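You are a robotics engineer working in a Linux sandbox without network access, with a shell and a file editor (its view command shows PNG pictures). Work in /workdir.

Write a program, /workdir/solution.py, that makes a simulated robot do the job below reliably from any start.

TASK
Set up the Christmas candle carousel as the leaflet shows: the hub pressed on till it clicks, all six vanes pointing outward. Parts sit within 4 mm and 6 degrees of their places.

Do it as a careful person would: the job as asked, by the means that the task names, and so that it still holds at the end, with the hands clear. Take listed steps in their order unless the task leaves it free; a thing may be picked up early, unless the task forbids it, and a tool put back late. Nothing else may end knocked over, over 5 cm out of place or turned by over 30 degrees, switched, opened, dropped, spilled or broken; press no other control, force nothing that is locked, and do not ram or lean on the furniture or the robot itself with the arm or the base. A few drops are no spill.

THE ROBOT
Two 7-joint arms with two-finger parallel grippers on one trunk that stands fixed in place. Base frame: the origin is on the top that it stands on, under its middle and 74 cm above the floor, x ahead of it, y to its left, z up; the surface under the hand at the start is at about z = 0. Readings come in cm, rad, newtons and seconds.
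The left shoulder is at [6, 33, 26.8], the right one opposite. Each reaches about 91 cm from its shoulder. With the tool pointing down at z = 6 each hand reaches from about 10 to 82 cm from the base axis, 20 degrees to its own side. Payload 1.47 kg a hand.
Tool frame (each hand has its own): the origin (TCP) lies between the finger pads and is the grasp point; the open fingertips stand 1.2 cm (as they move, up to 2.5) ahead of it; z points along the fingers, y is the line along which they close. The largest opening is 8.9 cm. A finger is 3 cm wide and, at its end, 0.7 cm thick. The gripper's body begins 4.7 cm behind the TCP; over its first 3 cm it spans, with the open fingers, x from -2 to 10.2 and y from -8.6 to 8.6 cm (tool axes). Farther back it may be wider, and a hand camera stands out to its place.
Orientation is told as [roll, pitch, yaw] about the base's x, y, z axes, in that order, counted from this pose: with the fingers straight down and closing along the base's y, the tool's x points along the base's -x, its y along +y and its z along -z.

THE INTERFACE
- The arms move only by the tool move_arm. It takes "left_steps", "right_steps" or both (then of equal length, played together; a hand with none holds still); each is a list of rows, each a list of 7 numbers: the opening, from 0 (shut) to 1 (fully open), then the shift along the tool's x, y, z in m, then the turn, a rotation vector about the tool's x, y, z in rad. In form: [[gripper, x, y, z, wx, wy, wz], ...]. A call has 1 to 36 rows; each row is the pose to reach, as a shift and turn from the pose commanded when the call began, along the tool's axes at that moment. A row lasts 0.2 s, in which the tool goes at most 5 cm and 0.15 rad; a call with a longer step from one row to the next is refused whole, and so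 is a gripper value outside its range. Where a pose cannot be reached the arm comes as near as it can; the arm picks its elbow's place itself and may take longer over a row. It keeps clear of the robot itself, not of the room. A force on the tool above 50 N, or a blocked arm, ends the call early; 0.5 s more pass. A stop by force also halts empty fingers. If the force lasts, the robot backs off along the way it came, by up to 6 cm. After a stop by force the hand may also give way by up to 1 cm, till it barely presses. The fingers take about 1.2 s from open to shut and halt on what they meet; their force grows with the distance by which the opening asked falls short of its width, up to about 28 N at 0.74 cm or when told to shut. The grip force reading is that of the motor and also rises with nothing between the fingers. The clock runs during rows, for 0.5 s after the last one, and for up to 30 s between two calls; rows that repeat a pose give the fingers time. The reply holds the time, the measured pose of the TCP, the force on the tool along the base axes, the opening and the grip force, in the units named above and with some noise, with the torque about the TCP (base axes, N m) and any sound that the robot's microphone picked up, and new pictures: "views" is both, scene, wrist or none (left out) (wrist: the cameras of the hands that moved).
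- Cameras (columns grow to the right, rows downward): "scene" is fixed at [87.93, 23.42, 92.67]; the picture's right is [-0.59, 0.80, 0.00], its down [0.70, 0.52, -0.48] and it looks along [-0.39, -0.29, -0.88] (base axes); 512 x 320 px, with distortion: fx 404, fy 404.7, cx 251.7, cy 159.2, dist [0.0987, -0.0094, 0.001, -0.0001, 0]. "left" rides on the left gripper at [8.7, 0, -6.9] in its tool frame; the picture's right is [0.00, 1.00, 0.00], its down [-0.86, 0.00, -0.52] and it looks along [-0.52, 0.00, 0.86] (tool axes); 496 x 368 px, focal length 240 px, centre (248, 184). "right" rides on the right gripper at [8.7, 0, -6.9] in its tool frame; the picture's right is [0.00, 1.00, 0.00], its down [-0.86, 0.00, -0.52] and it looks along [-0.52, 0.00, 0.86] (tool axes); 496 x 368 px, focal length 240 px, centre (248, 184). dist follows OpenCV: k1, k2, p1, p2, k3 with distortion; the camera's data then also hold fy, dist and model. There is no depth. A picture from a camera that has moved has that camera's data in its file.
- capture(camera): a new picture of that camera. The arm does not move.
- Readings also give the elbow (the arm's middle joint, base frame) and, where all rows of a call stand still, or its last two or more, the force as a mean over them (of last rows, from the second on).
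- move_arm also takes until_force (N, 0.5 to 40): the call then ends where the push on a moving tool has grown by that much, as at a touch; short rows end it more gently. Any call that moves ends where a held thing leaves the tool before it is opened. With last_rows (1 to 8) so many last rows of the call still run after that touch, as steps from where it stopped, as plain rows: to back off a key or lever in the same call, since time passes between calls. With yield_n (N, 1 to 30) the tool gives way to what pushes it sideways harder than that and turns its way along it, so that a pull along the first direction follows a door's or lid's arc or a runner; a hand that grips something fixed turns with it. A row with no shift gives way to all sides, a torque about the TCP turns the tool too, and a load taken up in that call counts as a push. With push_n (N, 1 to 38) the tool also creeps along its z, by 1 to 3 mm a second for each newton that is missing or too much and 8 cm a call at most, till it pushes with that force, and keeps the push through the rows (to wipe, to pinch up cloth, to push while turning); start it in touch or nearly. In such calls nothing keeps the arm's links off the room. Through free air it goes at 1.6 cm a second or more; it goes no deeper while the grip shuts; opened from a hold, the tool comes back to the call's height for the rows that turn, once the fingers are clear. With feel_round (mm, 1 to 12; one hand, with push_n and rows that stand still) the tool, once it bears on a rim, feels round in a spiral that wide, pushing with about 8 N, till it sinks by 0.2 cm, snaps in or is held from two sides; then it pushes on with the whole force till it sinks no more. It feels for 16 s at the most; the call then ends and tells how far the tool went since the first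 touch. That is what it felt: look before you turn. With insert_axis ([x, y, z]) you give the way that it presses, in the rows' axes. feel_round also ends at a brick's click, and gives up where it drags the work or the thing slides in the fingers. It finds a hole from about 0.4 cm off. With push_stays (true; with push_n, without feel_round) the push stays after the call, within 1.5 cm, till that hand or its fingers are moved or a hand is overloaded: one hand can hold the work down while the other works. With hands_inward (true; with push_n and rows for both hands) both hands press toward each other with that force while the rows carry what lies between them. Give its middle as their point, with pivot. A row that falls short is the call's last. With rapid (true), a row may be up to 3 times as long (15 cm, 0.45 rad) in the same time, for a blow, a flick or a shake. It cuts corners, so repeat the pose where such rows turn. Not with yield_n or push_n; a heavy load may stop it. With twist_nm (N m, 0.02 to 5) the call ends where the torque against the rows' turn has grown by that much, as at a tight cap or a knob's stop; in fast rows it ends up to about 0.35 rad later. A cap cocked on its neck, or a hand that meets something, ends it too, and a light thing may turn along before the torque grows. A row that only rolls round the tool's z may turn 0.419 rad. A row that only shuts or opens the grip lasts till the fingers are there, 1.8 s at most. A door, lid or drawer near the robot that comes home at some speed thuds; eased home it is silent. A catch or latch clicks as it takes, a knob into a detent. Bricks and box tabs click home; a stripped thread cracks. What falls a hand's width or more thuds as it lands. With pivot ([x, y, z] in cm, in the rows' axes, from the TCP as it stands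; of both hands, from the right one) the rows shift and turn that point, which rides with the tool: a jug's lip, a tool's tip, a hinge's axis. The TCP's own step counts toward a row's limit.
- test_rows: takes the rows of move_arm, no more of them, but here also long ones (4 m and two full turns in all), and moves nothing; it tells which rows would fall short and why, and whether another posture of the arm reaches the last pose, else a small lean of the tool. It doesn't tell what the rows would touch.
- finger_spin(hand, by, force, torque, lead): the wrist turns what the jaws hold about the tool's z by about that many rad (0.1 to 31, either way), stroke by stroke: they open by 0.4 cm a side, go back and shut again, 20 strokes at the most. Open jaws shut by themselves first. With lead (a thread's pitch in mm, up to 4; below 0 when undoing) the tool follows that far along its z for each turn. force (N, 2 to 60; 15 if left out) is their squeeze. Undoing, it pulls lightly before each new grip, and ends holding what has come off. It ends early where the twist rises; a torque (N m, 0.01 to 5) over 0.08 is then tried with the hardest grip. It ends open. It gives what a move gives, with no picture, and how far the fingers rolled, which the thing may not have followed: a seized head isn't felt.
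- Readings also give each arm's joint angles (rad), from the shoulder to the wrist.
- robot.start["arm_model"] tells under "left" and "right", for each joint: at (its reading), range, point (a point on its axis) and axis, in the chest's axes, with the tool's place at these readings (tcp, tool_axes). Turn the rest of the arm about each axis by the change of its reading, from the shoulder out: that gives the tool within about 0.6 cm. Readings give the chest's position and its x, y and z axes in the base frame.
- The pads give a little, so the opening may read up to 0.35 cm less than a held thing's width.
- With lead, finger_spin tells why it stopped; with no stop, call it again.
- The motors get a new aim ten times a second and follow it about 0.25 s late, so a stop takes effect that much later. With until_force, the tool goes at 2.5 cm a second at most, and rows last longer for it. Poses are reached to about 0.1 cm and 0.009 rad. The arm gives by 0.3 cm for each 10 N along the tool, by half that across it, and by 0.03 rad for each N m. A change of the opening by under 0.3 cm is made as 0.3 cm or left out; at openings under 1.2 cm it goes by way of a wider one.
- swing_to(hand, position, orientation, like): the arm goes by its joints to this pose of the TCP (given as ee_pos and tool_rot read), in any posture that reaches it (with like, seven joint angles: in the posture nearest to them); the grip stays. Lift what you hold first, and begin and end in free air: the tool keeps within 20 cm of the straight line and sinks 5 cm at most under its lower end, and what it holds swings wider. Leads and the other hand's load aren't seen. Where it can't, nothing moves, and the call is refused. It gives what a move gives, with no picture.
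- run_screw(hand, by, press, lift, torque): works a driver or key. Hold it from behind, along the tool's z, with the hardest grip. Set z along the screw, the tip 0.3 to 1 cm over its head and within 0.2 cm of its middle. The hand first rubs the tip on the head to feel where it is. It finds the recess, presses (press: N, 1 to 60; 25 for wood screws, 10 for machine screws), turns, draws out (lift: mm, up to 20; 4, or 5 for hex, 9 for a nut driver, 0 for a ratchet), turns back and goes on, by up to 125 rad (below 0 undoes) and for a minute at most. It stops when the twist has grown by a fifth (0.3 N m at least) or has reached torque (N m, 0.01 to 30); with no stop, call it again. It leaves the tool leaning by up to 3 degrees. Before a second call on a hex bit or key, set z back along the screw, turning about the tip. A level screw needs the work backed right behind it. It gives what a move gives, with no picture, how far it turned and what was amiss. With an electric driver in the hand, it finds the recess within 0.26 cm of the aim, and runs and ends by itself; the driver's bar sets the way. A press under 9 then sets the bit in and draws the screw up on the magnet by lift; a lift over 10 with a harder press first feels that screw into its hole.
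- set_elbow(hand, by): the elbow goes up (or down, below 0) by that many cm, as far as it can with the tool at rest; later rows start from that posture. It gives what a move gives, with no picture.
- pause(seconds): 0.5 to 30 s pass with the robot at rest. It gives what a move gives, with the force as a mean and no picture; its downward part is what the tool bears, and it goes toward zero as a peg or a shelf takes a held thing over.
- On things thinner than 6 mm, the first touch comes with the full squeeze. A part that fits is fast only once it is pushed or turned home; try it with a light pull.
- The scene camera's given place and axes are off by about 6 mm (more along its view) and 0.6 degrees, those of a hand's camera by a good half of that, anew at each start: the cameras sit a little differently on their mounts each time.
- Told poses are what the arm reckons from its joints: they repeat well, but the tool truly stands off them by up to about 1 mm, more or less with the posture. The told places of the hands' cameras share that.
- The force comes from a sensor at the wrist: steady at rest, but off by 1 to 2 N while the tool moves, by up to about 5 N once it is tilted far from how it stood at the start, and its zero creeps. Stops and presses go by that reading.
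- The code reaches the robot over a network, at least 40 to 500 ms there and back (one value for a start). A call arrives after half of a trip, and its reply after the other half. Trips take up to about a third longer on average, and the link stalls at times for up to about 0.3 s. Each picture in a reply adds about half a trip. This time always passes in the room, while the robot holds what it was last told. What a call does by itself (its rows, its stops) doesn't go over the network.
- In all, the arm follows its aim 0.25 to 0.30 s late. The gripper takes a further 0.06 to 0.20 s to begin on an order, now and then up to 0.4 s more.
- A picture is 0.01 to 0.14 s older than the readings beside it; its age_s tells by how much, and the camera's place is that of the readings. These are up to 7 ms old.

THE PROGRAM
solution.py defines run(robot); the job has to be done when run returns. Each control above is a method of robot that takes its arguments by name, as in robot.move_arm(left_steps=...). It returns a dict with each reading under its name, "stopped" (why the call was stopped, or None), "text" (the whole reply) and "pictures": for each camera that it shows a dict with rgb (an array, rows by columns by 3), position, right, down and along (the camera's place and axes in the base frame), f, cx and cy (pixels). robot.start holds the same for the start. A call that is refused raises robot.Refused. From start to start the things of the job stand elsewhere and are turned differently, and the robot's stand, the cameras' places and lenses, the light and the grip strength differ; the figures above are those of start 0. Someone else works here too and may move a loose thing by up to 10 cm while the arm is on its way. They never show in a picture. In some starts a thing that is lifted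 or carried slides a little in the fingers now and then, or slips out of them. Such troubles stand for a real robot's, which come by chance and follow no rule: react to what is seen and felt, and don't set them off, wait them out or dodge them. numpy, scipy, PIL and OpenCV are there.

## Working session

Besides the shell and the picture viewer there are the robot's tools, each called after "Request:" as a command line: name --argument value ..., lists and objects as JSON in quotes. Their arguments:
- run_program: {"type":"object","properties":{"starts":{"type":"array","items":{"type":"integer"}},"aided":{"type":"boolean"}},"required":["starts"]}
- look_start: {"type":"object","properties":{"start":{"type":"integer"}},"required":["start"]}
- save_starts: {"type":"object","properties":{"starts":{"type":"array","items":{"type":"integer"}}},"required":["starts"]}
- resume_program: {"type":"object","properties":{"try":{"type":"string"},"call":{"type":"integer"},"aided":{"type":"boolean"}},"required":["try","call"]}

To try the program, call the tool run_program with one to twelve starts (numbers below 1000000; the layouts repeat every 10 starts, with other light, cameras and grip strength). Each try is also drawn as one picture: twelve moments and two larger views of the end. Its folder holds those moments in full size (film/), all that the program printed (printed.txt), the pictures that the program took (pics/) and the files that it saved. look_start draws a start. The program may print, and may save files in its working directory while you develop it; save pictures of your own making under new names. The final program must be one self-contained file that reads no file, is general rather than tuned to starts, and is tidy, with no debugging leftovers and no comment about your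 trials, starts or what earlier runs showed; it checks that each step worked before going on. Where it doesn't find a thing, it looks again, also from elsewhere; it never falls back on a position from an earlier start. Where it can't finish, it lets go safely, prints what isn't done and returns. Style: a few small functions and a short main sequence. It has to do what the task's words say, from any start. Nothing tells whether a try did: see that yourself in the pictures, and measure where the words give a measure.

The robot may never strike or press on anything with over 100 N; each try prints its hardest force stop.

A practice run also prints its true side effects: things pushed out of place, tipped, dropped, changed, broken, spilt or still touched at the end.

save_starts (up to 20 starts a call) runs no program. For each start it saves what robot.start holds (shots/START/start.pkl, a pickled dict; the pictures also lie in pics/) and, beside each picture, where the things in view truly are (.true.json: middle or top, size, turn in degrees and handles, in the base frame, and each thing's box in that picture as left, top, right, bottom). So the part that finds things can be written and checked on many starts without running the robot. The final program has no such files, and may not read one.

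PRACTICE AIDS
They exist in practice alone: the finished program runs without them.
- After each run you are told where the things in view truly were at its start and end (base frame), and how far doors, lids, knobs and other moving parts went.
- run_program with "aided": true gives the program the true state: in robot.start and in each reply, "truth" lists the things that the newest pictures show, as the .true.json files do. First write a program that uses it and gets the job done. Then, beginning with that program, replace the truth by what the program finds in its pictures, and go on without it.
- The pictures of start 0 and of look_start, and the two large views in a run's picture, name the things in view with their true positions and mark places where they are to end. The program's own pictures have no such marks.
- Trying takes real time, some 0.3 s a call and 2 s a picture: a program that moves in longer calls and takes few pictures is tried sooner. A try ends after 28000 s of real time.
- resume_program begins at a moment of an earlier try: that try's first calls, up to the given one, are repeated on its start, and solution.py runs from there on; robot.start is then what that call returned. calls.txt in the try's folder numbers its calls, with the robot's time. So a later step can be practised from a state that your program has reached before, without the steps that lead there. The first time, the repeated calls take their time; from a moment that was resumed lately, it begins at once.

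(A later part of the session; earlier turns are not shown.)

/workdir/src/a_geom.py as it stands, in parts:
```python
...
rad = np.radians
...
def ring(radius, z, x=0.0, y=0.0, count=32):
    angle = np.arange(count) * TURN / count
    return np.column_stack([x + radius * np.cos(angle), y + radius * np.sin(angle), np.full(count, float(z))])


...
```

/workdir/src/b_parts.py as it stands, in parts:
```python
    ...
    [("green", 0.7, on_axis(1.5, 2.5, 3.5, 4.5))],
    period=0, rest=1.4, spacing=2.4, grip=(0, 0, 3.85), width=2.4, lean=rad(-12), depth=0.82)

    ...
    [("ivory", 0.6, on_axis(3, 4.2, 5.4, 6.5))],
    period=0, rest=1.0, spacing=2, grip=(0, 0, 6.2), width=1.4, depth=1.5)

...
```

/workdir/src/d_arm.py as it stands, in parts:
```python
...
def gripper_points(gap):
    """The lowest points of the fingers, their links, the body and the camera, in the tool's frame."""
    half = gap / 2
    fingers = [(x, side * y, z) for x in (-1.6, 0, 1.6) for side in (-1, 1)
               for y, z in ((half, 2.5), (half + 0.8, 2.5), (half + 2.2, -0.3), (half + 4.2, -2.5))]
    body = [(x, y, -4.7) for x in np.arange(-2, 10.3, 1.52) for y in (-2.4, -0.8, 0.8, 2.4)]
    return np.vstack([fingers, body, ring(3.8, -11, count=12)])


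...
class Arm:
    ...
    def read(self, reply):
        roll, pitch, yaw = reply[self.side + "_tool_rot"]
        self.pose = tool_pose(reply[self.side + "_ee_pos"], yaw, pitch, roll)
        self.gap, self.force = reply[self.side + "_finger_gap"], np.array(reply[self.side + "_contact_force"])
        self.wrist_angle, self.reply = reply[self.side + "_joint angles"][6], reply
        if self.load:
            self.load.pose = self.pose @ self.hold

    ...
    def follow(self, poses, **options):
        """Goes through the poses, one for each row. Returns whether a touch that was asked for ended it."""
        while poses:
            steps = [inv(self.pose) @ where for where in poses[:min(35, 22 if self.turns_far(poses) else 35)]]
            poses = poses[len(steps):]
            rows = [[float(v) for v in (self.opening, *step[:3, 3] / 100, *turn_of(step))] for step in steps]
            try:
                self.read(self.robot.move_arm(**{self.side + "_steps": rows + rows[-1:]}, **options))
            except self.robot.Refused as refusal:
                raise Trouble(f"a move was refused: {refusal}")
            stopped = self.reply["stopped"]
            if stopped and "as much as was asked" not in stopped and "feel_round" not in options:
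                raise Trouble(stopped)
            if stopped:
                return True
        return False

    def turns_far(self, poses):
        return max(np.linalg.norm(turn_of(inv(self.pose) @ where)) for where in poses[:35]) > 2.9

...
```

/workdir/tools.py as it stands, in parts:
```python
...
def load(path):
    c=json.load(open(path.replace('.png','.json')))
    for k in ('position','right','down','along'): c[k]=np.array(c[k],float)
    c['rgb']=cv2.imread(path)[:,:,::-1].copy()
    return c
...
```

```bash
cd /workdir && cat src/e_job.py && cat devhook.py mkresume.py dev.py
```

```text
# ---------------------------------------------------------------- the bench

KIT = {TURNTABLE: 1, TREE: 2, PILLAR: 2, BEAM: 1, CANDLE: 4, HUB: 1, VANE: 6}


class Bench:
    """The two arms and what is known of the parts."""

    def __init__(self, robot):
        self.robot, self.arms = robot, [Arm(robot, "left"), Arm(robot, "right")]
        self.base, self.parts = None, []

    def loose(self, shape):
        return [part for part in self.parts if part.shape is shape and not part.seated]

    def around(self, part):
        """The parts that may hide this one."""
        return [(other.shape, other.pose) for other in self.parts if other is not part and other is not self.base
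                and np.linalg.norm((other.pose - part.pose)[:2, 3]) < 16]

    def measure(self, part, views, spreads, **options):
        return refine(part.shape, views, part.pose, spreads, self.around(part), **options)

    def park(self, arm):
        rest = tool_pose(arm.shoulder * (1, 1.3, 0) + (38, 0, 30), np.pi)
        if np.linalg.norm((arm.pose - rest)[:3, 3]) > 2:
            arm.travel(rest, self.parts)

    def make_room(self, arm):
        self.park(self.arms[arm is self.arms[0]])

    def view_from(self, arm, offset, yaw=np.pi):
        """A picture from a place told from the middle of the base."""
        arm.travel(tool_pose(self.base.pose[:3, 3] + offset, yaw), self.parts)
        return arm.look()


def find_base(bench):
    def views():
        for arm in bench.arms:
            yield View(bench.robot.start["pictures"][arm.side], arm.mount, arm.pose)
        for arm in bench.arms:
            bench.park(arm)
        yield View(bench.robot.capture(camera="scene")["pictures"]["scene"], np.zeros(6))
        for arm in bench.arms:
            bench.make_room(arm)
            arm.travel(tool_pose((54, 14 * arm.sign, 32), np.pi), [])
            yield arm.look()

    for view in views():
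        for where in search(BASE, [view], (50, 0), (22, 45)):
            if view.shows(apply(where, BASE.points)).mean() > 0.7:
                return Part(BASE, where)
    raise Trouble("the base was not found")


def calibrate(bench, arm):
    """Works out how the hand's camera sits, from views all round the base. Returns wide views of the kit."""
    bench.make_room(arm)
    close = [bench.view_from(arm, (-2.5 * np.cos(yaw), -2.5 * np.sin(yaw), height), yaw)
             for yaw, height in zip(arm.sign * rad([90, 180, 270, 180]), (21, 13, 21, 24))]
    wide = [bench.view_from(arm, (5, arm.sign * side, 29)) for side in (14, 34)]
    start = (search(BASE, close[3:], bench.base.pose[:2, 3], (4, 4)) or [bench.base.pose])[0]

    def sights(values):
        arm.mount[:] = values[:6]
        bench.base.pose = start @ pose(values[6:9], values[9:])
        return [(view, BASE, bench.base.pose, ()) for view in close + wide[:1]]

    _, share = adjust(sights, np.zeros(12), [0.4] * 3 + [0.008] * 3 + [0.6, 0.6, 0.02, 0.002, 0.002, 0.03],
                      (14, 11, 8, 6, 4, 3, 2, 2, 1.5, 1.5))
    if share < 0.45:
        raise Trouble(f"the {arm.side} camera could not be calibrated")
    return wide


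def survey(bench, views):
    """Finds all the loose parts, looking again from elsewhere for any that are missing."""
    for yaw in (None, 135, 225):
        for arm in bench.arms if yaw else ():
            bench.make_room(arm)
            views = views[1:] + [bench.view_from(arm, (3, 24 * arm.sign, 27), rad(yaw))]
        for shape, count in KIT.items():
            if len(bench.loose(shape)) < count:
                found = search(shape, views, bench.base.pose[:2, 3], (22, 50), count)
                bench.parts = [part for part in bench.parts if part.shape is not shape]
                bench.parts += [Part(shape, where) for where in found]
        missing = [shape.name for shape, count in KIT.items() if len(bench.loose(shape)) < count]
        if not missing:
            return
    raise Trouble("not found: " + ", ".join(missing))


# ---------------------------------------------------------------- one part

def alike(shape, where):
    """The poses in which a part is the same as in this one."""
    return [where @ upright((0, 0, 0), yaw) for yaw in np.arange(0, TURN - 0.01, shape.period or TURN / 12)]


def open_gap(shape):
    return min(shape.width + 1.6, 8.9)


def plan(bench, parts, host, seat):
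    """Chooses the part, the arm and the grip that strain the arm least and leave room for the fingers."""
    options = []
    for part in parts:
        shape = part.shape
        skyline = Skyline([other for other in bench.parts if other is not part], margin=1.0, floor=-9.0)
        for where in alike(shape, part.pose):
            take = part.grasp(where)
            cramped = max(0, 1 - skyline.clearance(apply(take, gripper_points(open_gap(shape)))))
            for goal in alike(shape, seat) if shape.period else [seat]:
                put = part.grasp(host.pose @ goal)
                for arm in bench.arms:
                    stretches, twists = (arm.stretch(take), arm.stretch(put)), (arm.twist(take), arm.twist(put))
                    cost = max(stretches) + 0.2 * sum(stretches) + sum(twists) + 20 * min(cramped, 1) + cramped
                    options.append((cost + 0.5 * abs(wrap(heading(take) - heading(put))), part, where, arm, goal))
    _, part, part.pose, arm, goal = min(options, key=lambda option: option[0])
    return part, arm, goal


def relocate(bench, arm, part):
    """Searches for a part that is no longer where it was."""
    views, (x, y) = [], part.pose[:2, 3]
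    known = [other.pose[:2, 3] for other in bench.parts if other is not part and other.shape is part.shape]
    for yaw, reach in ((180, 14), (140, 14), (220, 25)):
        arm.travel(tool_pose((x + 1, y, 27), rad(yaw)), bench.parts)
        views.append(arm.look())
        for where in search(part.shape, views, (x, y), (reach, reach), len(known) + 1):
            if all(np.linalg.norm(where[:2, 3] - spot) > 1.5 for spot in known):
                part.pose = where
                return
    raise Trouble(f"the {part.shape.name} is gone")


def pick(bench, arm, part):
    shape = part.shape
    arm.opening = open_gap(shape) / 8.9
    arm.travel(raised(part.grasp(), max(6, shape.height - shape.grip[2] + 4)), bench.parts)
    where, share = bench.measure(part, [arm.look()], shape.flat(0.2, 0.03))
    if share < 0.35 or np.linalg.norm((where - part.pose)[:2, 3]) > 0.6:
        relocate(bench, arm, part)
        raise Trouble(f"the {shape.name} has moved")
    part.pose = where
    arm.go(raised(part.grasp(), 4))
    if arm.go(part.grasp(), 0.5, until_force=6) and arm.pose[2, 3] > part.grasp()[2, 3] + 0.3:
        raise Trouble(f"the fingers met something beside the {shape.name}")
    arm.settle(part.grasp())
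    arm.set_gap(0)
    if abs(arm.gap - shape.width) > 0.35:
        arm.set_gap(open_gap(shape))
        raise Trouble(f"the fingers missed the {shape.name}")
    arm.load, arm.hold = part, inv(part.grasp(np.eye(4)))
    arm.go(raised(arm.pose, 3), 0.5)


def check_hold(bench, arm, view):
    """Measures how the part sits in the fingers."""
    part = arm.load
    spin = 0.03 if part.shape in (TURNTABLE, HUB) else 0.002
    where, share = bench.measure(part, [view], (0.05, 0.02, 0.05, 0.002, 0.004, spin), about=arm.pose)
    arm.hold, part.pose = inv(arm.pose) @ where, where


def aim(bench, arm, host, seat):
    """Brings the part near its seat and measures both in one picture."""
    shape = arm.load.shape
    aside = {BEAM: shift(y=5 * arm.sign), HUB: shift(x=6)}.get(shape, shift())
    arm.travel(raised(host.pose @ seat @ aside @ inv(arm.hold), shape.depth + 3), bench.parts)
    view = arm.look()
    spreads = (0.1, 0.1, 0, 0, 0, 0.005) if host is bench.base else host.shape.free(0.1, 0.03, 0.01, 0.05)
    where, share = bench.measure(host, [view], spreads)
    if share < 0.35:
        raise Trouble(f"the {host.shape.name} is not to be seen")
    host.pose = where
    check_hold(bench, arm, view)


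def insert(arm, goal, force=8):
    """Lowers the load into its seat, feeling round for the hole if it lands on the rim."""
    tool, depth = goal @ inv(arm.hold), arm.load.shape.depth
    arm.settle(raised(tool, depth + 0.5))
    arm.go(raised(tool, -0.4), 0.1, until_force=force)
    if arm.pose[2, 3] - tool[2, 3] > 0.3:
        down = arm.pose[:3, :3].T @ (0, 0, -1)
        arm.follow([arm.pose] * 3, push_n=14, feel_round=3, insert_axis=[float(v) for v in down])
    if arm.pose[2, 3] - tool[2, 3] > 0.3:
        raise Trouble(f"the {arm.load.shape.name} does not go in")


def press_hub(arm, goal):
    tool = goal @ inv(arm.hold)
    arm.settle(raised(tool, HUB.depth + 0.5))
    arm.go(raised(tool, -1.0), 0.1, until_force=6)
    arm.follow([arm.pose] * 12, push_n=30)


def release(bench, arm):
    """Lets go, draws back and measures where the part stands. Returns how well it is seen."""
    part, arm.load = arm.load, None
    shape = part.shape
    arm.set_gap(open_gap(shape))
    arm.go(raised(arm.pose, max(6, shape.height - shape.grip[2] + 4)), 1.0)
    part.pose, share = bench.measure(part, [arm.look()], shape.free(0.1, 0.1, 0.015, 0.04))
    return share


def install(bench, shape, host, seat):
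    """Puts one part of this shape at `seat` (in the host's frame) and returns it."""
    for _ in range(4):
        part, arm, goal = plan(bench, bench.loose(shape), host, seat)
        bench.make_room(arm)
        try:
            pick(bench, arm, part)
            break
        except Trouble as trouble:
            print(trouble)
    aim(bench, arm, host, goal)
    (press_hub if shape is HUB else insert)(arm, host.pose @ goal)
    release(bench, arm)
    part.seated = True
    return part


# ---------------------------------------------------------------- the job

def seat_at(shape, x, y, top, yaw=0.0):
    """The seat in a hole whose rim is at `top`. A round part is held with the camera away from `yaw`."""
    return upright((x, y, top - shape.depth), yaw)


def assemble(bench):
    base = bench.base
    turntable = install(bench, TURNTABLE, base, seat_at(TURNTABLE, 0, 0, 4.3))
    for x, y in TREE_HOLES:
        install(bench, TREE, turntable, seat_at(TREE, x, y, 3.15, np.arctan2(-y, -x)))
    for x, y in SOCKETS:
        install(bench, PILLAR, base, seat_at(PILLAR, x, y, 3.47, np.arctan2(-y, -x)))
    install(bench, BEAM, base, upright((0, 0, 15.27), TURN / 4))
    for x, y in sorted(CUPS, key=lambda cup: cup[1]):
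        install(bench, CANDLE, base, seat_at(CANDLE, x, y, 3.66, np.arctan2(0, -x)))
    hub = install(bench, HUB, turntable, seat_at(HUB, 0, 0, 17.4, TURN / 4))
    for hole in VANE_HOLES:
        install(bench, VANE, hub, hole @ seat_at(VANE, 0, 0, 2.0))


def run(robot):
    bench = Bench(robot)
    try:
        bench.base = find_base(bench)
        bench.base.pose = upright(bench.base.pose[:3, 3], wrap(yaw_of(bench.base.pose), np.pi))
        bench.parts = [bench.base]
        survey(bench, [view for arm in bench.arms for view in calibrate(bench, arm)])
        assemble(bench)
    except Trouble as trouble:
        print("Not finished:", trouble)


# ---- development logging
import time as _time, pickle as _pickle
np.set_printoptions(precision=2, suppress=True, linewidth=200)
_S = {'n': 0, 'truth': [], 'bench': None}
def _p(w): return f"{w[:3,3]} yaw{np.degrees(yaw_of(w)):.1f} tilt{np.degrees(w[:2,2]).round(1)}"
def _true(shape, w):
    c = apply(w, (5.13 if shape is VANE else 0, 0, shape.height / 2))
    T = [t for t in _S['truth'] if shape.name in t['name']]
    if not T: return ''
    t = min(T, key=lambda t: np.linalg.norm(c - t['centre']))
    return f" TRUE-est {t['centre'] - c} yaw{t['yaw']} tilt{t['tilt']}"
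def _dump():
    b = _S['bench']
    if b and b.base:
        st = dict(parts=[(p.shape.name, p.pose.tolist(), p.seated) for p in b.parts],
                  arms=[(a.mount.tolist(), a.opening, b.parts.index(a.load) if a.load in b.parts else None, None if a.hold is None else a.hold.tolist(), a.pose.tolist(), a.gap) for a in b.arms])
        _pickle.dump(st, open(f"st{_S['n']:03d}.pkl", 'wb'))
class _Rob:
    def __init__(s, r): s._r = r; s.start = r.start; s.Refused = r.Refused
    def __getattr__(s, name):
        def call(**kw):
            if name == 'capture': _dump()
            r = getattr(s._r, name)(**kw); _S['n'] += 1
            if r.get('truth'): _S['truth'] = r['truth']['things'] if isinstance(r['truth'], dict) else r['truth']
            side = 'left' if 'left_steps' in kw else 'right' if 'right_steps' in kw else None
            extra = [l for l in r['text'].split('\n') if not l.startswith(('left_', 'right_', 'time', 'chest', 'taken', 'left j', 'right j', 'pictures', 'truth'))]
            opts = {k: v for k, v in kw.items() if not k.endswith('steps') and k != 'insert_axis'}
            if side and (opts or extra or _S.get('all')):
                print(f"   #{_S['n']} t{r['time']:.0f} {side[0]} {opts} {r[side+'_ee_pos']} F{r[side+'_contact_force']} g{r[side+'_finger_gap']} el{r[side+'_elbow'][2]} j7 {r[side+'_joint angles'][6]}",
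                      ' | '.join(extra).replace('the force on the tool changed by as much as was asked; the commanded pose now lies on the row\'s line, as far along as the tool got', 'touch')[:420])
            return r
        return call
_measure = Bench.measure
def _m(self, part, views, spreads, **o):
    w, sh = _measure(self, part, views, spreads, **o)
    d = inv(part.pose) @ w
    print(f"  #{_S['n']} fit {part.shape.name} {_p(w)} moved{d[:3,3]} {np.degrees(turn_of(d)).round(1)} share {sh:.2f}" + _true(part.shape, w))
    return w, sh
Bench.measure = _m
def _wrap(name, before=None, after=None):
    f = globals()[name]
    def g(*a, **k):
        if before: before(*a, **k)
        r = f(*a, **k)
        if after: after(r, *a, **k)
        return r
    globals()[name] = g
_wrap('calibrate', after=lambda r, b, a: print('calib', a.side, (a.mount * [1, 1, 1, 57.3, 57.3, 57.3]), _p(b.base.pose)))
_wrap('survey', after=lambda r, b, v: print('survey', [(p.shape.name[:3], *p.pose[:2, 3].round(2).tolist()) for p in b.parts]))
_wrap('pick', before=lambda b, a, p: (_dump(), print(f"PICK #{_S['n']} {p.shape.name} {a.side} {_p(p.pose)}")))
_wrap('release', before=lambda b, a: print(f"  release #{_S['n']} at {_p(a.load.pose)}"))
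_init = Bench.__init__
def _i(self, robot): _init(self, robot); _S['bench'] = self
Bench.__init__ = _i
_run = run
def run(robot):
    _run(_Rob(robot)); print('cpu', _time.process_time())
import sys,pickle,glob
run,n=sys.argv[1],int(sys.argv[2])
st=pickle.load(open(glob.glob(f'/workdir/runs/{run}_*/st{n:03d}.pkl')[0],'rb'))
open('/workdir/resume.py','w').write(f'''
_ST={st!r}
_S['n']={n}
def _restore(robot):
    b=Bench(robot); names={{s.name:s for s in [BASE,*KIT]}}
    for nm,w,seated in _ST['parts']:
        p=Part(names[nm],np.array(w)); p.seated=seated; b.parts.append(p)
    b.base=b.parts[0]
    for a,(m,op,load,hold,_,_) in zip(b.arms,_ST['arms']):
        a.mount[:]=m; a.opening=op
        if load is not None: a.load,a.hold=b.parts[load],np.array(hold)
    return b
_install=install
def install(bench,shape,host,seat):
    for p in bench.parts:
        if p.seated and p.shape is shape and np.linalg.norm((p.pose-host.pose@seat)[:2,3])<1: return p
    return _install(bench,shape,host,seat)
def run(robot):
    if 'arm_model' not in robot.start:
        robot.start['arm_model']={{s:{{'point':[[6,y,0]]}} for s,y in (('left',33),('right',-33))}}
    b=_restore(_Rob(robot))
    try: _main(b)
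    except Trouble as t: print('Not finished',t)
_main=assemble
''')
import sys,glob,os,json,pickle
from tools import load,sheet,tri,onz
ns={}
for f in sorted(glob.glob('/workdir/src/*.py')): exec(compile(open(f).read(),f,'exec'),globals())
CAMREL=np.eye(4); CAMREL[:3,:3]=np.column_stack([(0,1,0),(-.8558,0,-.5173),(-.5173,0,.8558)]); CAMREL[:3,3]=(8.68,0,-6.97)
class Sh:
    def __init__(s,solids,marks=()): s.solids=[Solid(c) for c in solids]; s.marks=list(marks)
def mkview(path,mount,gap=8.9):
    c=load(path); v=View(c,mount,None); v.path=path
    if 'scene' not in path:
        v.tool=v.told@inv(CAMREL); v.fingers=finger_solids(gap)
    return v
def draw(view,items,scale=3,pad=12,size=None,gain=1.0):
    im=np.clip((view.picture['rgb'][:,:,::-1]/255.)**(1/gain)*255,0,255).astype(np.uint8)
    im=cv2.resize(im,None,fx=scale,fy=scale,interpolation=cv2.INTER_CUBIC); allp=[]
    for it in items:
        p,n=outline(view,*it); uv=(view.project(apply(it[1],p))+.5)*scale-.5; allp.append(uv)
        for u in uv: cv2.circle(im,(int(round(u[0])),int(round(u[1]))),1 if scale>3 else 0,(255,255,0),-1)
    uv=np.vstack(allp)
    if len(uv)==0: return im[:50,:50]
    a=np.maximum(uv.min(0)-pad*scale,0).astype(int);b=(uv.max(0)+pad*scale).astype(int)
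    im=im[a[1]:b[1],a[0]:b[0]]
    if size:
        k=min(size[0]/im.shape[1],size[1]/im.shape[0]); im=cv2.resize(im,None,fx=k,fy=k,interpolation=cv2.INTER_AREA if k<1 else cv2.INTER_CUBIC)
    return im
def rect(view,origin,ux,uy,xr,yr,ppc=40,gain=1.6,lab=(0,0)):
    xs=np.arange(xr[0],xr[1],1/ppc);ys=np.arange(yr[1],yr[0],-1/ppc)
    P=np.array(origin)+xs[None,:,None]*np.array(ux)+ys[:,None,None]*np.array(uy)
    uv=view.project(P).astype(np.float32)
    im=cv2.remap(np.ascontiguousarray(view.picture['rgb'][:,:,::-1]),uv[...,0],uv[...,1],cv2.INTER_CUBIC)
    im=np.clip((im/255.)**(1/gain)*255,0,255).astype(np.uint8)
    for y in range(int(np.ceil(yr[0])),int(yr[1])+1):
        r=int((yr[1]-y)*ppc); cv2.putText(im,str(y),(0,r+4),0,.4,(0,255,255))
        for x in range(int(np.ceil(xr[0])),int(xr[1])+1): cv2.circle(im,(int((x-xr[0])*ppc),r),1,(255,255,0) if x else (0,255,0),-1)
    return im
def side(view,xy,z0,xr,yr,**k):
    d=np.r_[np.array(xy)-view.camera()[:2,3],0];d/=np.linalg.norm(d)
    return rect(view,(*xy,z0),np.cross(d,(0,0,1)),(0,0,1),xr,yr,**k)
def row(ims,out):
    h=max(i.shape[0] for i in ims); cv2.imwrite(out,np.hstack([np.pad(i,((0,h-i.shape[0]),(0,4),(0,0))) for i in ims]))
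np.set_printoptions(precision=3,suppress=True,linewidth=160)
```

```bash
cd /workdir && ls runs runs/* | head -120; ls -t v | head -20; cat fake.py t_find.py; ls start0 start0/pics
```

```text
runs:
002_start7
003_start0
004_start0
005_start0
007_start0
008_start0
009_start0

runs/002_start7:
pics

runs/003_start0:
calls.txt
film
film.png
pics
printed.txt
solution.py

runs/004_start0:
calls.txt
film
film.png
pics
printed.txt
solution.py

runs/005_start0:
calls.txt
film
film.png
pics
printed.txt
solution.py

runs/007_start0:
calls.txt
film
film.png
pics
printed.txt
solution.py
st003.pkl
st005.pkl
st007.pkl
st009.pkl
st011.pkl
st013.pkl
st016.pkl
st018.pkl
st020.pkl
st022.pkl
st024.pkl
st026.pkl
st028.pkl
st029.pkl
st039.pkl
st047.pkl
st049.pkl
st050.pkl
st061.pkl

runs/008_start0:
calls.txt
film
film.png
printed.txt
solution.py

runs/009_start0:
calls.txt
film
film.png
pics
printed.txt
solution.py
st067.pkl
st069.pkl
a.png
b.png
m1.pkl
c.png
"""kinematic stand-in to check the code paths and routes without the simulator"""
from dev import *
from t_find import TR
class Fake:
    class Refused(Exception): pass
    def __init__(s):
        s.start=pickle.load(open('shots/0/start.pkl','rb')); s.r=dict(s.start); s.n=0; s.t=0
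    def move_arm(s,**k):
        side='left' if 'left_steps' in k else 'right'; rows=np.array(k[side+'_steps']); assert len(rows)<=36
        a=s.r[side+'_tool_rot'];P=tool_pose(s.r[side+'_ee_pos'],a[2],a[1],a[0]);last=P;sg=1 if side=='left' else -1;j=list(s.r[side+'_joint angles'])
        br=lambda T:np.arctan2(T[1,3]-33*sg,T[0,3]-6)
        for r in rows:
            Q=P@pose(r[1:4]*100,r[4:]);d=inv(last)@Q
            assert np.linalg.norm(d[:3,3])<5 and np.linalg.norm(turn_of(d))<.15,(d,)
            j[6]+=sg*(wrap(heading(Q)-heading(last))-br(Q)+br(last));last=Q;s.top=max(s.top,Q[2,3]);s.j=max(s.j,abs(j[6]))
        s.r=dict(s.r);s.r[side+'_ee_pos']=Q[:3,3];s.r[side+'_joint angles']=j
        s.r[side+'_tool_rot']=Rotation.from_matrix(Q[:3,:3]@np.diag([-1,1,-1])).as_euler('xyz');s.r[side+'_finger_gap']=rows[-1,0]*8.9 or s.w
        s.n+=1;s.t+=.2*len(rows)+.8;return s.r
import dev
for dx in (0,5):
    R=Fake();R.top=R.j=0;b=Bench(R);b.base=Part(BASE,upright((46.8+dx,-13.5,1)));b.parts=[b.base]
    for S in KIT: b.parts+=[Part(S,upright((x+dx,y,S.rest),{BEAM:TURN/4,VANE:-TURN/4,HUB:TURN/4}.get(S,0))) for x,y in TR[S.name]]
    Arm.look=lambda s:None; Bench.measure=lambda s,p,*a,**k:(p.pose,1)
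    if not dx: pk,rl=dev.pick,dev.release
    def pick(b,a,p): R.w=p.shape.width;pk(b,a,p);R.top=0;R.j=0;print(p.shape.name,a.side,a.pose[:3,3].round(1),'yaw',round(np.degrees(heading(a.pose))),'str',round(a.stretch(a.pose)),end=' -> ')
    def release(b,a): print(a.pose[:3,3].round(1),'yaw',round(np.degrees(heading(a.pose))),'str',round(a.stretch(a.pose)),'top',round(R.top),'j',round(R.j,1));return rl(b,a)
    dev.pick,dev.release=pick,release
    assemble(b);print(R.n,R.t)
from dev import *
import time
TR={'turntable':[(39.3,21.7)],'tree':[(53.8,4.5),(53.8,11.5)],'pillar':[(36.8,4.5),(36.8,11)],'beam':[(60.8,15.5)],'candle':[(45.3,3),(46.5,7.5),(45.3,12),(46.5,16.5)],'hub':[(52.8,22.5)],'vane':[(x,y) for x in(38.3,48.3,58.3) for y in(-30.07,-43.07)],'base':[(46.8,-13.5)]}
if __name__=='__main__':
  for i in range(30):
    dx=5*(i%10 in(1,9));V=[mkview(f'shots/{i}/pics/000_{s}.png',np.zeros(6)) for s in('left','right','scene')]
    t=time.time();r=search(BASE,V,(50,0),(25,45));print(i,[(w[:2,3]-(46.8+dx,-13.5),round(wrap(yaw_of(w),np.pi),3)) for w in r],round(time.time()-t,1),end=' | ')
  v=pickle.load(open('v/m1.pkl','rb'));mR,mL=v[:6].copy(),v[6:12].copy()
  f=lambda n,s,r='005',g=8.9:mkview(f'runs/{r}_start0/pics/{n}_{s}.png',mR if s=='right' else mL,g)
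  V=[f('000','left'),f('000','right'),f('041','left',g=4.5),f('087','left',g=4.5),f('011','right'),f('029','left')]
  print()
  for S in (TURNTABLE,TREE,PILLAR,BEAM,CANDLE,HUB,VANE):
    t=time.time();r=search(S,V,(46.8,-13.5),(20,48),len(TR[S.name])+1)
    print(S.name,round(time.time()-t,1),[(w[:2,3].round(2).tolist(),round(float(np.degrees(yaw_of(w)))),round(float(refine(S,V,w,S.flat(.1,.01))[1]),2)) for w in r])
start0:
pics

start0/pics:
000_left.json
000_left.png
000_right.json
000_right.png
000_scene.json
000_scene.png
```

View /workdir/start0/pics/000_scene.png

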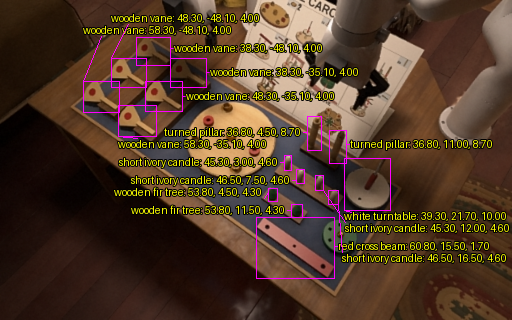

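View /workdir/v/a.png

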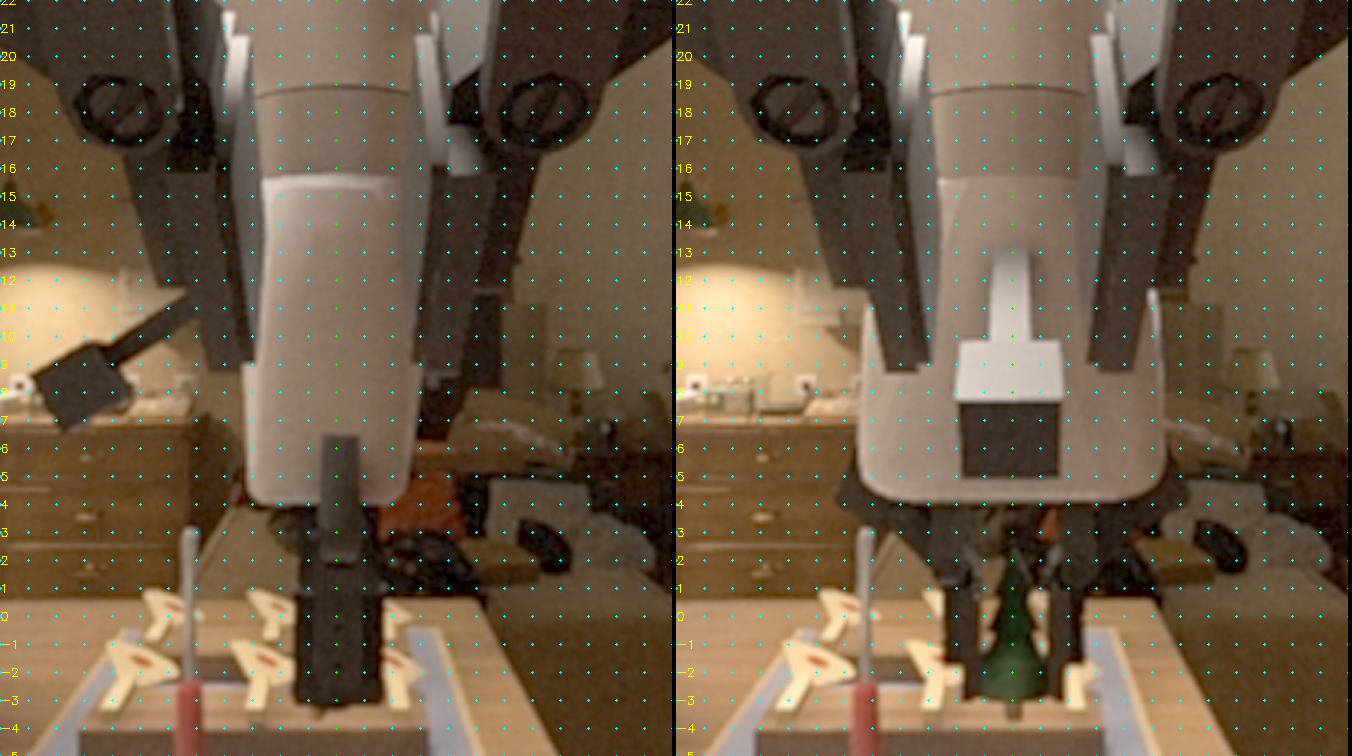

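```bash
cd /workdir && cat runs/007_start0/printed.txt | cut -c1-330; cat extra.py
```

```text
calib left [ 0.01  0.37 -0.11  0.35 -0.02 -0.06] [ 46.79 -13.51   1.  ] yaw-0.1 tilt[-0. -0.]
calib right [ 0.03 -0.02 -0.26 -0.03 -0.06  0.05] [ 46.8  -13.53   1.  ] yaw-0.0 tilt[-0.  0.]
survey [('bas', 46.8, -13.53), ('tur', 39.38, 21.68), ('tre', 53.83, 4.5), ('tre', 53.8, 11.48), ('pil', 36.77, 4.54), ('pil', 36.8, 11.03), ('bea', 60.83, 15.47), ('can', 45.27, 2.98), ('can', 46.49, 16.48), ('can', 27.97, -14.65), ('can', 45.29, 11.97), ('hub', 52.83, 22.48), ('van', 48.28, -30.05), ('van', 58.28, -30.06), ('v
PICK #28 turntable left [39.38 21.68  1.3 ] yaw179.8 tilt[0. 0.]
  #30 fit turntable [39.34 21.68  1.3 ] yaw179.9 tilt[0. 0.] moved[ 0.03 -0.    0.  ] [0.  0.  0.1] share 0.89 TRUE-est [-0.04  0.02  0.  ] yaw90.0 tilt0
   #32 t93 l {'until_force': 6} [39.37, 21.64, 16.31] F[-0.1, 0.0, -0.1] g2.16 el55.9 j7 0.497 
  #40 fit base [ 46.8 -13.5   1. ] yaw-0.1 tilt[-0.  0.] moved[0.01 0.03 0.  ] [-0. -0. -0.] share 0.85
  #40 fit turntable [ 46.95 -13.47   8.3 ] yaw-179.4 tilt[-0.3 -0.1] moved[-0.09 -0.04 -0.04] [-0.1  0.2  0.5] share 0.66 TRUE-est [-0.   -0.02  0.  ] yaw91.0 tilt0
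   #45 t122 l {'until_force': 8} [46.8, -13.56, 18.16] F[-0.6, 0.4, 4.9] g0.61 el48.9 j7 0.768 
  release #45 at [ 46.85 -13.55   3.12] yaw-180.0 tilt[-0.  0.]
  #48 fit turntable [ 46.85 -13.53   3.14] yaw-179.8 tilt[0.2 0. ] moved[-0.   -0.03  0.02] [-0.  -0.2  0.1] share 0.68 TRUE-est [-0.08  0.02  0.06] yaw90.0 tilt0
PICK #49 tree right [53.83  4.5   1.4 ] yaw60.0 tilt[0. 0.]
  #51 fit tree [53.87  4.42  1.4 ] yaw60.0 tilt[0. 0.] moved[-0.05 -0.07  0.  ] [ 0.  0. -0.] share 0.46 TRUE-est [-0.07  0.08  0.  ] yaw90.0 tilt0
   #53 t146 r {'until_force': 6} [53.85, 4.47, 5.17] F[0.1, 0.1, -0.1] g3.97 el48.41 j7 2.491 
  #62 fit turntable [ 46.85 -13.62   3.13] yaw-179.8 tilt[-0.  -0.3] moved[ 0.01  0.09 -0.01] [-0.3  0.2  0. ] share 0.80 TRUE-est [-0.04  0.16  0.07] yaw90.0 tilt0
  #62 fit tree [ 43.31 -13.53   9.31] yaw0.3 tilt[0.1 0.1] moved[ 0.01 -0.   -0.  ] [ 0. -0. -0.] share 0.26 TRUE-est [-0.01  0.02  0.09] yaw31.0 tilt0
Not finished: the right arm does not reach
cpu 15.779274146
def _main(b):
    l,a=b.arms
    a.go(raised(a.pose,14)); a.go(tool_pose((54,-14,27),0)); 
    a.go(tool_pose((54,-3,20),0))
    l.travel(tool_pose((54,20,36),rad(270)),b.parts)
    l.go(tool_pose((54,15,32),rad(270),rad(-52)))
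    for yaw in (0,-90):
        a.go(tool_pose((54,-3,20),rad(yaw))); l.look(); print(a.pose.round(4).tolist())
```

```bash
cd /workdir && tail -n 12 runs/007_start0/calls.txt | cut -c1-400; cat runs/008_start0/printed.txt | cut -c1-330; cat runs/009_start0/printed.txt | cut -c1-330; ls runs/009_start0/pics
```

```text
55 149.1 s move_arm
56 150.4 s move_arm
57 151.7 s move_arm
58 153.6 s move_arm
59 156.1 s move_arm
60 161.6 s move_arm
61 168.1 s move_arm
62 168.5 s capture
63 170.2 s move_arm
64 171.6 s move_arm
65 172.9 s move_arm
66 174.2 s move_arm
time: 168.1
left_ee_pos: [44.17, 42.86, 30.17]
left_tool_rot: [0.002, -0.003, 3.133]
left_contact_force: [0.1, 0.1, -0.5]
left_wrist_torque: [-0.01, 0.01, 0.0]
left_finger_gap: 2.21
left_grip_force: 0.0
left_joint angles: [0.592, -0.393, -0.71, 2.112, -0.257, 1.344, -0.031]
left_elbow: [1.7, 40.0, 55.39]
right_ee_pos: [43.31, -13.51, 13.17]
right_tool_rot: [-0.002, -0.207, 0.005]
right_contact_force: [-0.2, 0.0, -0.2]
right_wrist_torque: [-0.01, -0.02, 0.0]
right_finger_gap: 2.37
right_grip_force: 28.1
right_joint angles: [0.386, -0.122, 0.127, 2.536, -0.166, 0.553, -2.501]
right_elbow: [7.21, -31.8, 56.49]
right joints allow a turn about the tool's z of: [6.283, -0.524]
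chest position: [-0.01, -0.01, 26.8]
chest axes: [[1.0, 0.0, 0.0], [0.0, 1.0, 0.0], [0.0, 0.0, 1.0]]
[ 43.31 -13.51  10.67] right_ee_pos: [43.59, -13.41, 11.47]
right_tool_rot: [0.005, -0.231, 0.003]
right_contact_force: [-0.7, -0.8, 10.9]
right_wrist_torque: [0.06, -0.39, -0.05]
right_finger_gap: 2.37
right_grip_force: 28.2
right_joint angles: [0.375, -0.08, 0.131, 2.56, -0.215, 0.464, -2.456]
right_elbow: [8.42, -31.31, 56.4]
right joints allow a turn about the tool's z of: [5.585, -0.524]
chest position: [-0.01, -0.01, 26.8]
chest axes: [[1.0, 0.0, 0.0002], [0.0, 1.0, 0.0], [-0.0002, 0.0, 1.0]]
[[-1.0, 0.002, -0.009, 54.04], [0.002, 1.0, 0.003, -3.07], [0.009, 0.003, -1.0, 20.02], [0.0, 0.0, 0.0, 1.0]]
[[-0.0018, 1.0, 0.004, 54.02], [1.0, 0.0018, 0.0, -2.98], [-0.0, 0.004, -1.0, 19.98], [0.0, 0.0, 0.0, 1.0]]
092_left.json
092_left.png
094_left.json
094_left.png
```

```bash
cd /workdir && python3 - <<'E'
import re
def sub(f,a,b):
    s=open(f).read(); assert s.count(a)==1,(f,a,s.count(a)); open(f,'w').write(s.replace(a,b))
sub('src/b_parts.py',"grip=(0, 0, 3.85), width=2.4, lean=rad(-12)","grip=(-0.5, 0, 3.85), width=2.4, lean=rad(-22)")
sub('src/b_parts.py',"grip=(0, 0, 6.2), width=1.4, depth=1.5","grip=(-0.3, 0, 6.2), width=1.4, lean=rad(-15), depth=1.5")
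sub('src/d_arm.py','''    body = [(x, y, -4.7) for x in np.arange(-2, 10.3, 1.52) for y in (-2.4, -0.8, 0.8, 2.4)]
    return np.vstack([fingers, body, ring(3.8, -11, count=12)])''',
'''    body = [(x, y, z) for xs, half_width, z in (((-2.5, 3), 4.7, -4.3), ((3, 10.8), 1.4, -6.5), ((-5.8, -2.5), 3, -8.1))
            for x in np.linspace(*xs, 6) for y in np.linspace(-half_width, half_width, 7)]
    return np.vstack([fingers, body])''')
sub('src/d_arm.py','poses[:min(35, 22 if self.turns_far(poses) else 35)]','poses[:20 if self.turns_far(poses) else 35]')
E
python3 - <<'E'
import pickle
s=pickle.load(open('/workdir/shots/0/start.pkl','rb'))
print(s['arm_model']['right'])
E
cd /workdir; python3 fake.py | head -20
```

```text
{'at': [1.20148, -0.66794, -0.8299, 2.32652, -0.48887, 1.33465, -2.52497], 'range': [[-3.05433, 3.05433], [-2.02458, 2.05949], [-3.05433, 3.05433], [-0.05236, 3.15905], [-3.05433, 3.05433], [-1.65806, 3.10669], [-3.05433, 3.05433]], 'point': [[6.0, -33.0, 0.0], [6.0, -33.0, 0.0], [-0.55, -49.92, 23.01], [4.07, -48.73, 25.2], [34.65, -31.53, 23.83], [34.65, -31.53, 23.83], [40.85, -27.13, 14.13]], 'axis': [[0.0, 0.0, 1.0], [-0.9326, 0.3609, 0.0], [-0.2235, -0.5776, 0.7851], [-0.4203, 0.7839, 0.457], [0.7933, 0.5619, -0.2342], [-0.5779, 0.8161, 0.0004], [-0.0004, 0.0002, -1.0]], 'slides': [False, False, False, False, False, False, False], 'tcp': [40.84, -27.13, -0.85], 'tool_axes': [[-1.0, 0.0004, 0.0004], [0.0004, 1.0, 0.0002], [-0.0004, 0.0002, -1.0]]}
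turntable left [39.3 21.7 19.3] yaw 180 str 39 -> [ 46.8 -13.5  17.7] yaw 180 str 64 top 30 j 0.9
tree right [53.8  4.   8.2] yaw 90 str 55 -> [ 42.7 -13.5   8.5] yaw 0 str 34 top 25 j 2.7
tree right [54.  11.1  8.3] yaw 120 str 64 -> [ 50.9 -13.5   8.5] yaw 180 str 58 top 23 j 2.2
pillar right [36.8  4.5 16.7] yaw -120 str 51 -> [ 46.8 -21.   15.1] yaw 90 str 44 top 34 j 2.3
pillar right [36.8 11.  16.7] yaw -120 str 56 -> [46.8 -6.  15.1] yaw -90 str 51 top 22 j 0.5
beam left [60.8 15.5  6.8] yaw 90 str 58 -> [ 46.8 -13.5  18.7] yaw 90 str 64 top 26 j 1.2
candle right [45.3 11.7 10.2] yaw 90 str 55 -> [ 53.6 -20.    9. ] yaw 180 str 56 top 25 j 2.9
candle right [46.3  7.2 10.2] yaw 60 str 51 -> [ 40. -20.   9.] yaw 0 str 31 top 25 j 3.0
candle right [45.6  3.  10.2] yaw 180 str 59 -> [53.6 -7.   9. ] yaw 180 str 60 top 25 j 1.2
candle left [46.2 16.5 10.2] yaw 0 str 38 -> [40. -7.  9.] yaw 0 str 49 top 21 j 2.7
hub left [52.8 22.5  6.6] yaw 150 str 48 -> [ 46.8 -13.5  20.2] yaw 150 str 64 top 26 j 0.4
vane right [ 38.3 -31.6   9.4] yaw -90 str 33 -> [ 43.2 -11.4  22. ] yaw 150 str 47 top 27 j 1.5
vane right [ 38.3 -44.6   9.4] yaw -90 str 35 -> [ 43.2 -15.6  22. ] yaw -150 str 46 top 27 j 1.5
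vane right [ 48.3 -44.6   9.4] yaw -90 str 44 -> [ 46.8 -17.6  22. ] yaw -90 str 48 top 27 j 1.4
vane right [ 58.3 -31.6   9.4] yaw -90 str 53 -> [ 50.4 -15.6  22. ] yaw -30 str 52 top 27 j 1.8
vane right [ 58.3 -44.6   9.4] yaw -90 str 54 -> [ 50.4 -11.5  22. ] yaw 30 str 53 top 27 j 2.8
vane right [ 48.3 -31.6   9.4] yaw -90 str 43 -> [46.8 -9.4 22. ] yaw 90 str 51 top 27 j 2.5
203 566.8
turntable left [44.3 21.7 19.3] yaw 180 str 43 -> [ 51.8 -13.5  17.7] yaw 180 str 67 top 30 j 0.8
tree left [58.5 11.9  8.2] yaw -60 str 50 -> [ 47.7 -13.5   8.5] yaw 0 str 57 top 25 j 2.5
```

```bash
cd /workdir && grep -n "lean=rad" src/b_parts.py && grep -n "half_width" src/d_arm.py && grep -n "turns_far" src/d_arm.py && python3 fake.py | tail -19; ls runs/007_start0/pics
```

```text
88:    period=0, rest=1.4, spacing=2.4, grip=(-0.5, 0, 3.85), width=2.4, lean=rad(-22), depth=0.82)
106:    period=0, rest=1.0, spacing=2, grip=(-0.3, 0, 6.2), width=1.4, lean=rad(-15), depth=1.5)
43:    body = [(x, y, z) for xs, half_width, z in (((-2.5, 3), 4.7, -4.3), ((3, 10.8), 1.4, -6.5), ((-5.8, -2.5), 3, -8.1))
44:            for x in np.linspace(*xs, 6) for y in np.linspace(-half_width, half_width, 7)]
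91:            steps = [inv(self.pose) @ where for where in poses[:20 if self.turns_far(poses) else 35]]
105:    def turns_far(self, poses):
203 566.8
turntable left [44.3 21.7 19.3] yaw 180 str 43 -> [ 51.8 -13.5  17.7] yaw 180 str 67 top 30 j 0.8
tree left [58.5 11.9  8.2] yaw -60 str 50 -> [ 47.7 -13.5   8.5] yaw 0 str 57 top 25 j 2.5
tree right [58.8  4.   8.2] yaw 90 str 60 -> [ 55.9 -13.5   8.5] yaw 180 str 62 top 23 j 2.6
pillar right [41.8  4.5 16.7] yaw -120 str 54 -> [ 51.8 -21.   15.1] yaw 90 str 49 top 34 j 2.3
pillar right [41.8 11.  16.7] yaw -120 str 59 -> [51.8 -6.  15.1] yaw -90 str 55 top 22 j 0.6
beam left [65.8 15.5  6.8] yaw 90 str 62 -> [ 51.8 -13.5  18.7] yaw 90 str 67 top 26 j 1.3
candle right [50.3 11.7 10.2] yaw 90 str 59 -> [ 58.6 -20.    9. ] yaw 180 str 61 top 25 j 2.8
candle right [51.4  7.2 10.2] yaw 60 str 55 -> [ 45. -20.   9.] yaw 0 str 36 top 25 j 3.0
candle right [50.6  3.1 10.2] yaw -150 str 64 -> [58.6 -7.   9. ] yaw 180 str 65 top 25 j 0.9
candle left [51.2 16.5 10.2] yaw 0 str 43 -> [45. -7.  9.] yaw 0 str 52 top 21 j 2.8
hub left [57.8 22.5  6.6] yaw 150 str 53 -> [ 51.8 -13.5  20.2] yaw 150 str 68 top 26 j 0.3
vane right [ 43.3 -31.6   9.4] yaw -90 str 38 -> [ 48.2 -11.5  22. ] yaw 150 str 51 top 27 j 1.4
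vane right [ 43.3 -44.6   9.4] yaw -90 str 40 -> [ 48.2 -15.6  22. ] yaw -150 str 50 top 27 j 1.4
vane right [ 53.3 -44.6   9.4] yaw -90 str 49 -> [ 51.8 -17.6  22. ] yaw -90 str 52 top 27 j 1.4
vane right [ 63.3 -31.6   9.4] yaw -90 str 58 -> [ 55.4 -15.6  22. ] yaw -30 str 56 top 27 j 1.8
vane right [ 63.3 -44.6   9.4] yaw -90 str 59 -> [ 55.4 -11.5  22. ] yaw 30 str 57 top 27 j 2.8
vane right [ 53.3 -31.6   9.4] yaw -90 str 48 -> [51.8 -9.4 22. ] yaw 90 str 55 top 27 j 2.5
203 564.1999999999999
000_left.json
000_left.png
000_right.json
000_right.png
000_scene.json
000_scene.png
006_left.json
006_left.png
008_left.json
008_left.png
011_left.json
011_left.png
014_left.json
014_left.png
016_left.json
016_left.png
019_left.json
019_left.png
023_right.json
023_right.png
025_right.json
025_right.png
028_right.json
028_right.png
031_right.json
031_right.png
033_right.json
033_right.png
036_right.json
036_right.png
040_left.json
040_left.png
054_left.json
054_left.png
064_left.json
064_left.png
069_right.json
069_right.png
082_right.json
082_right.png
```

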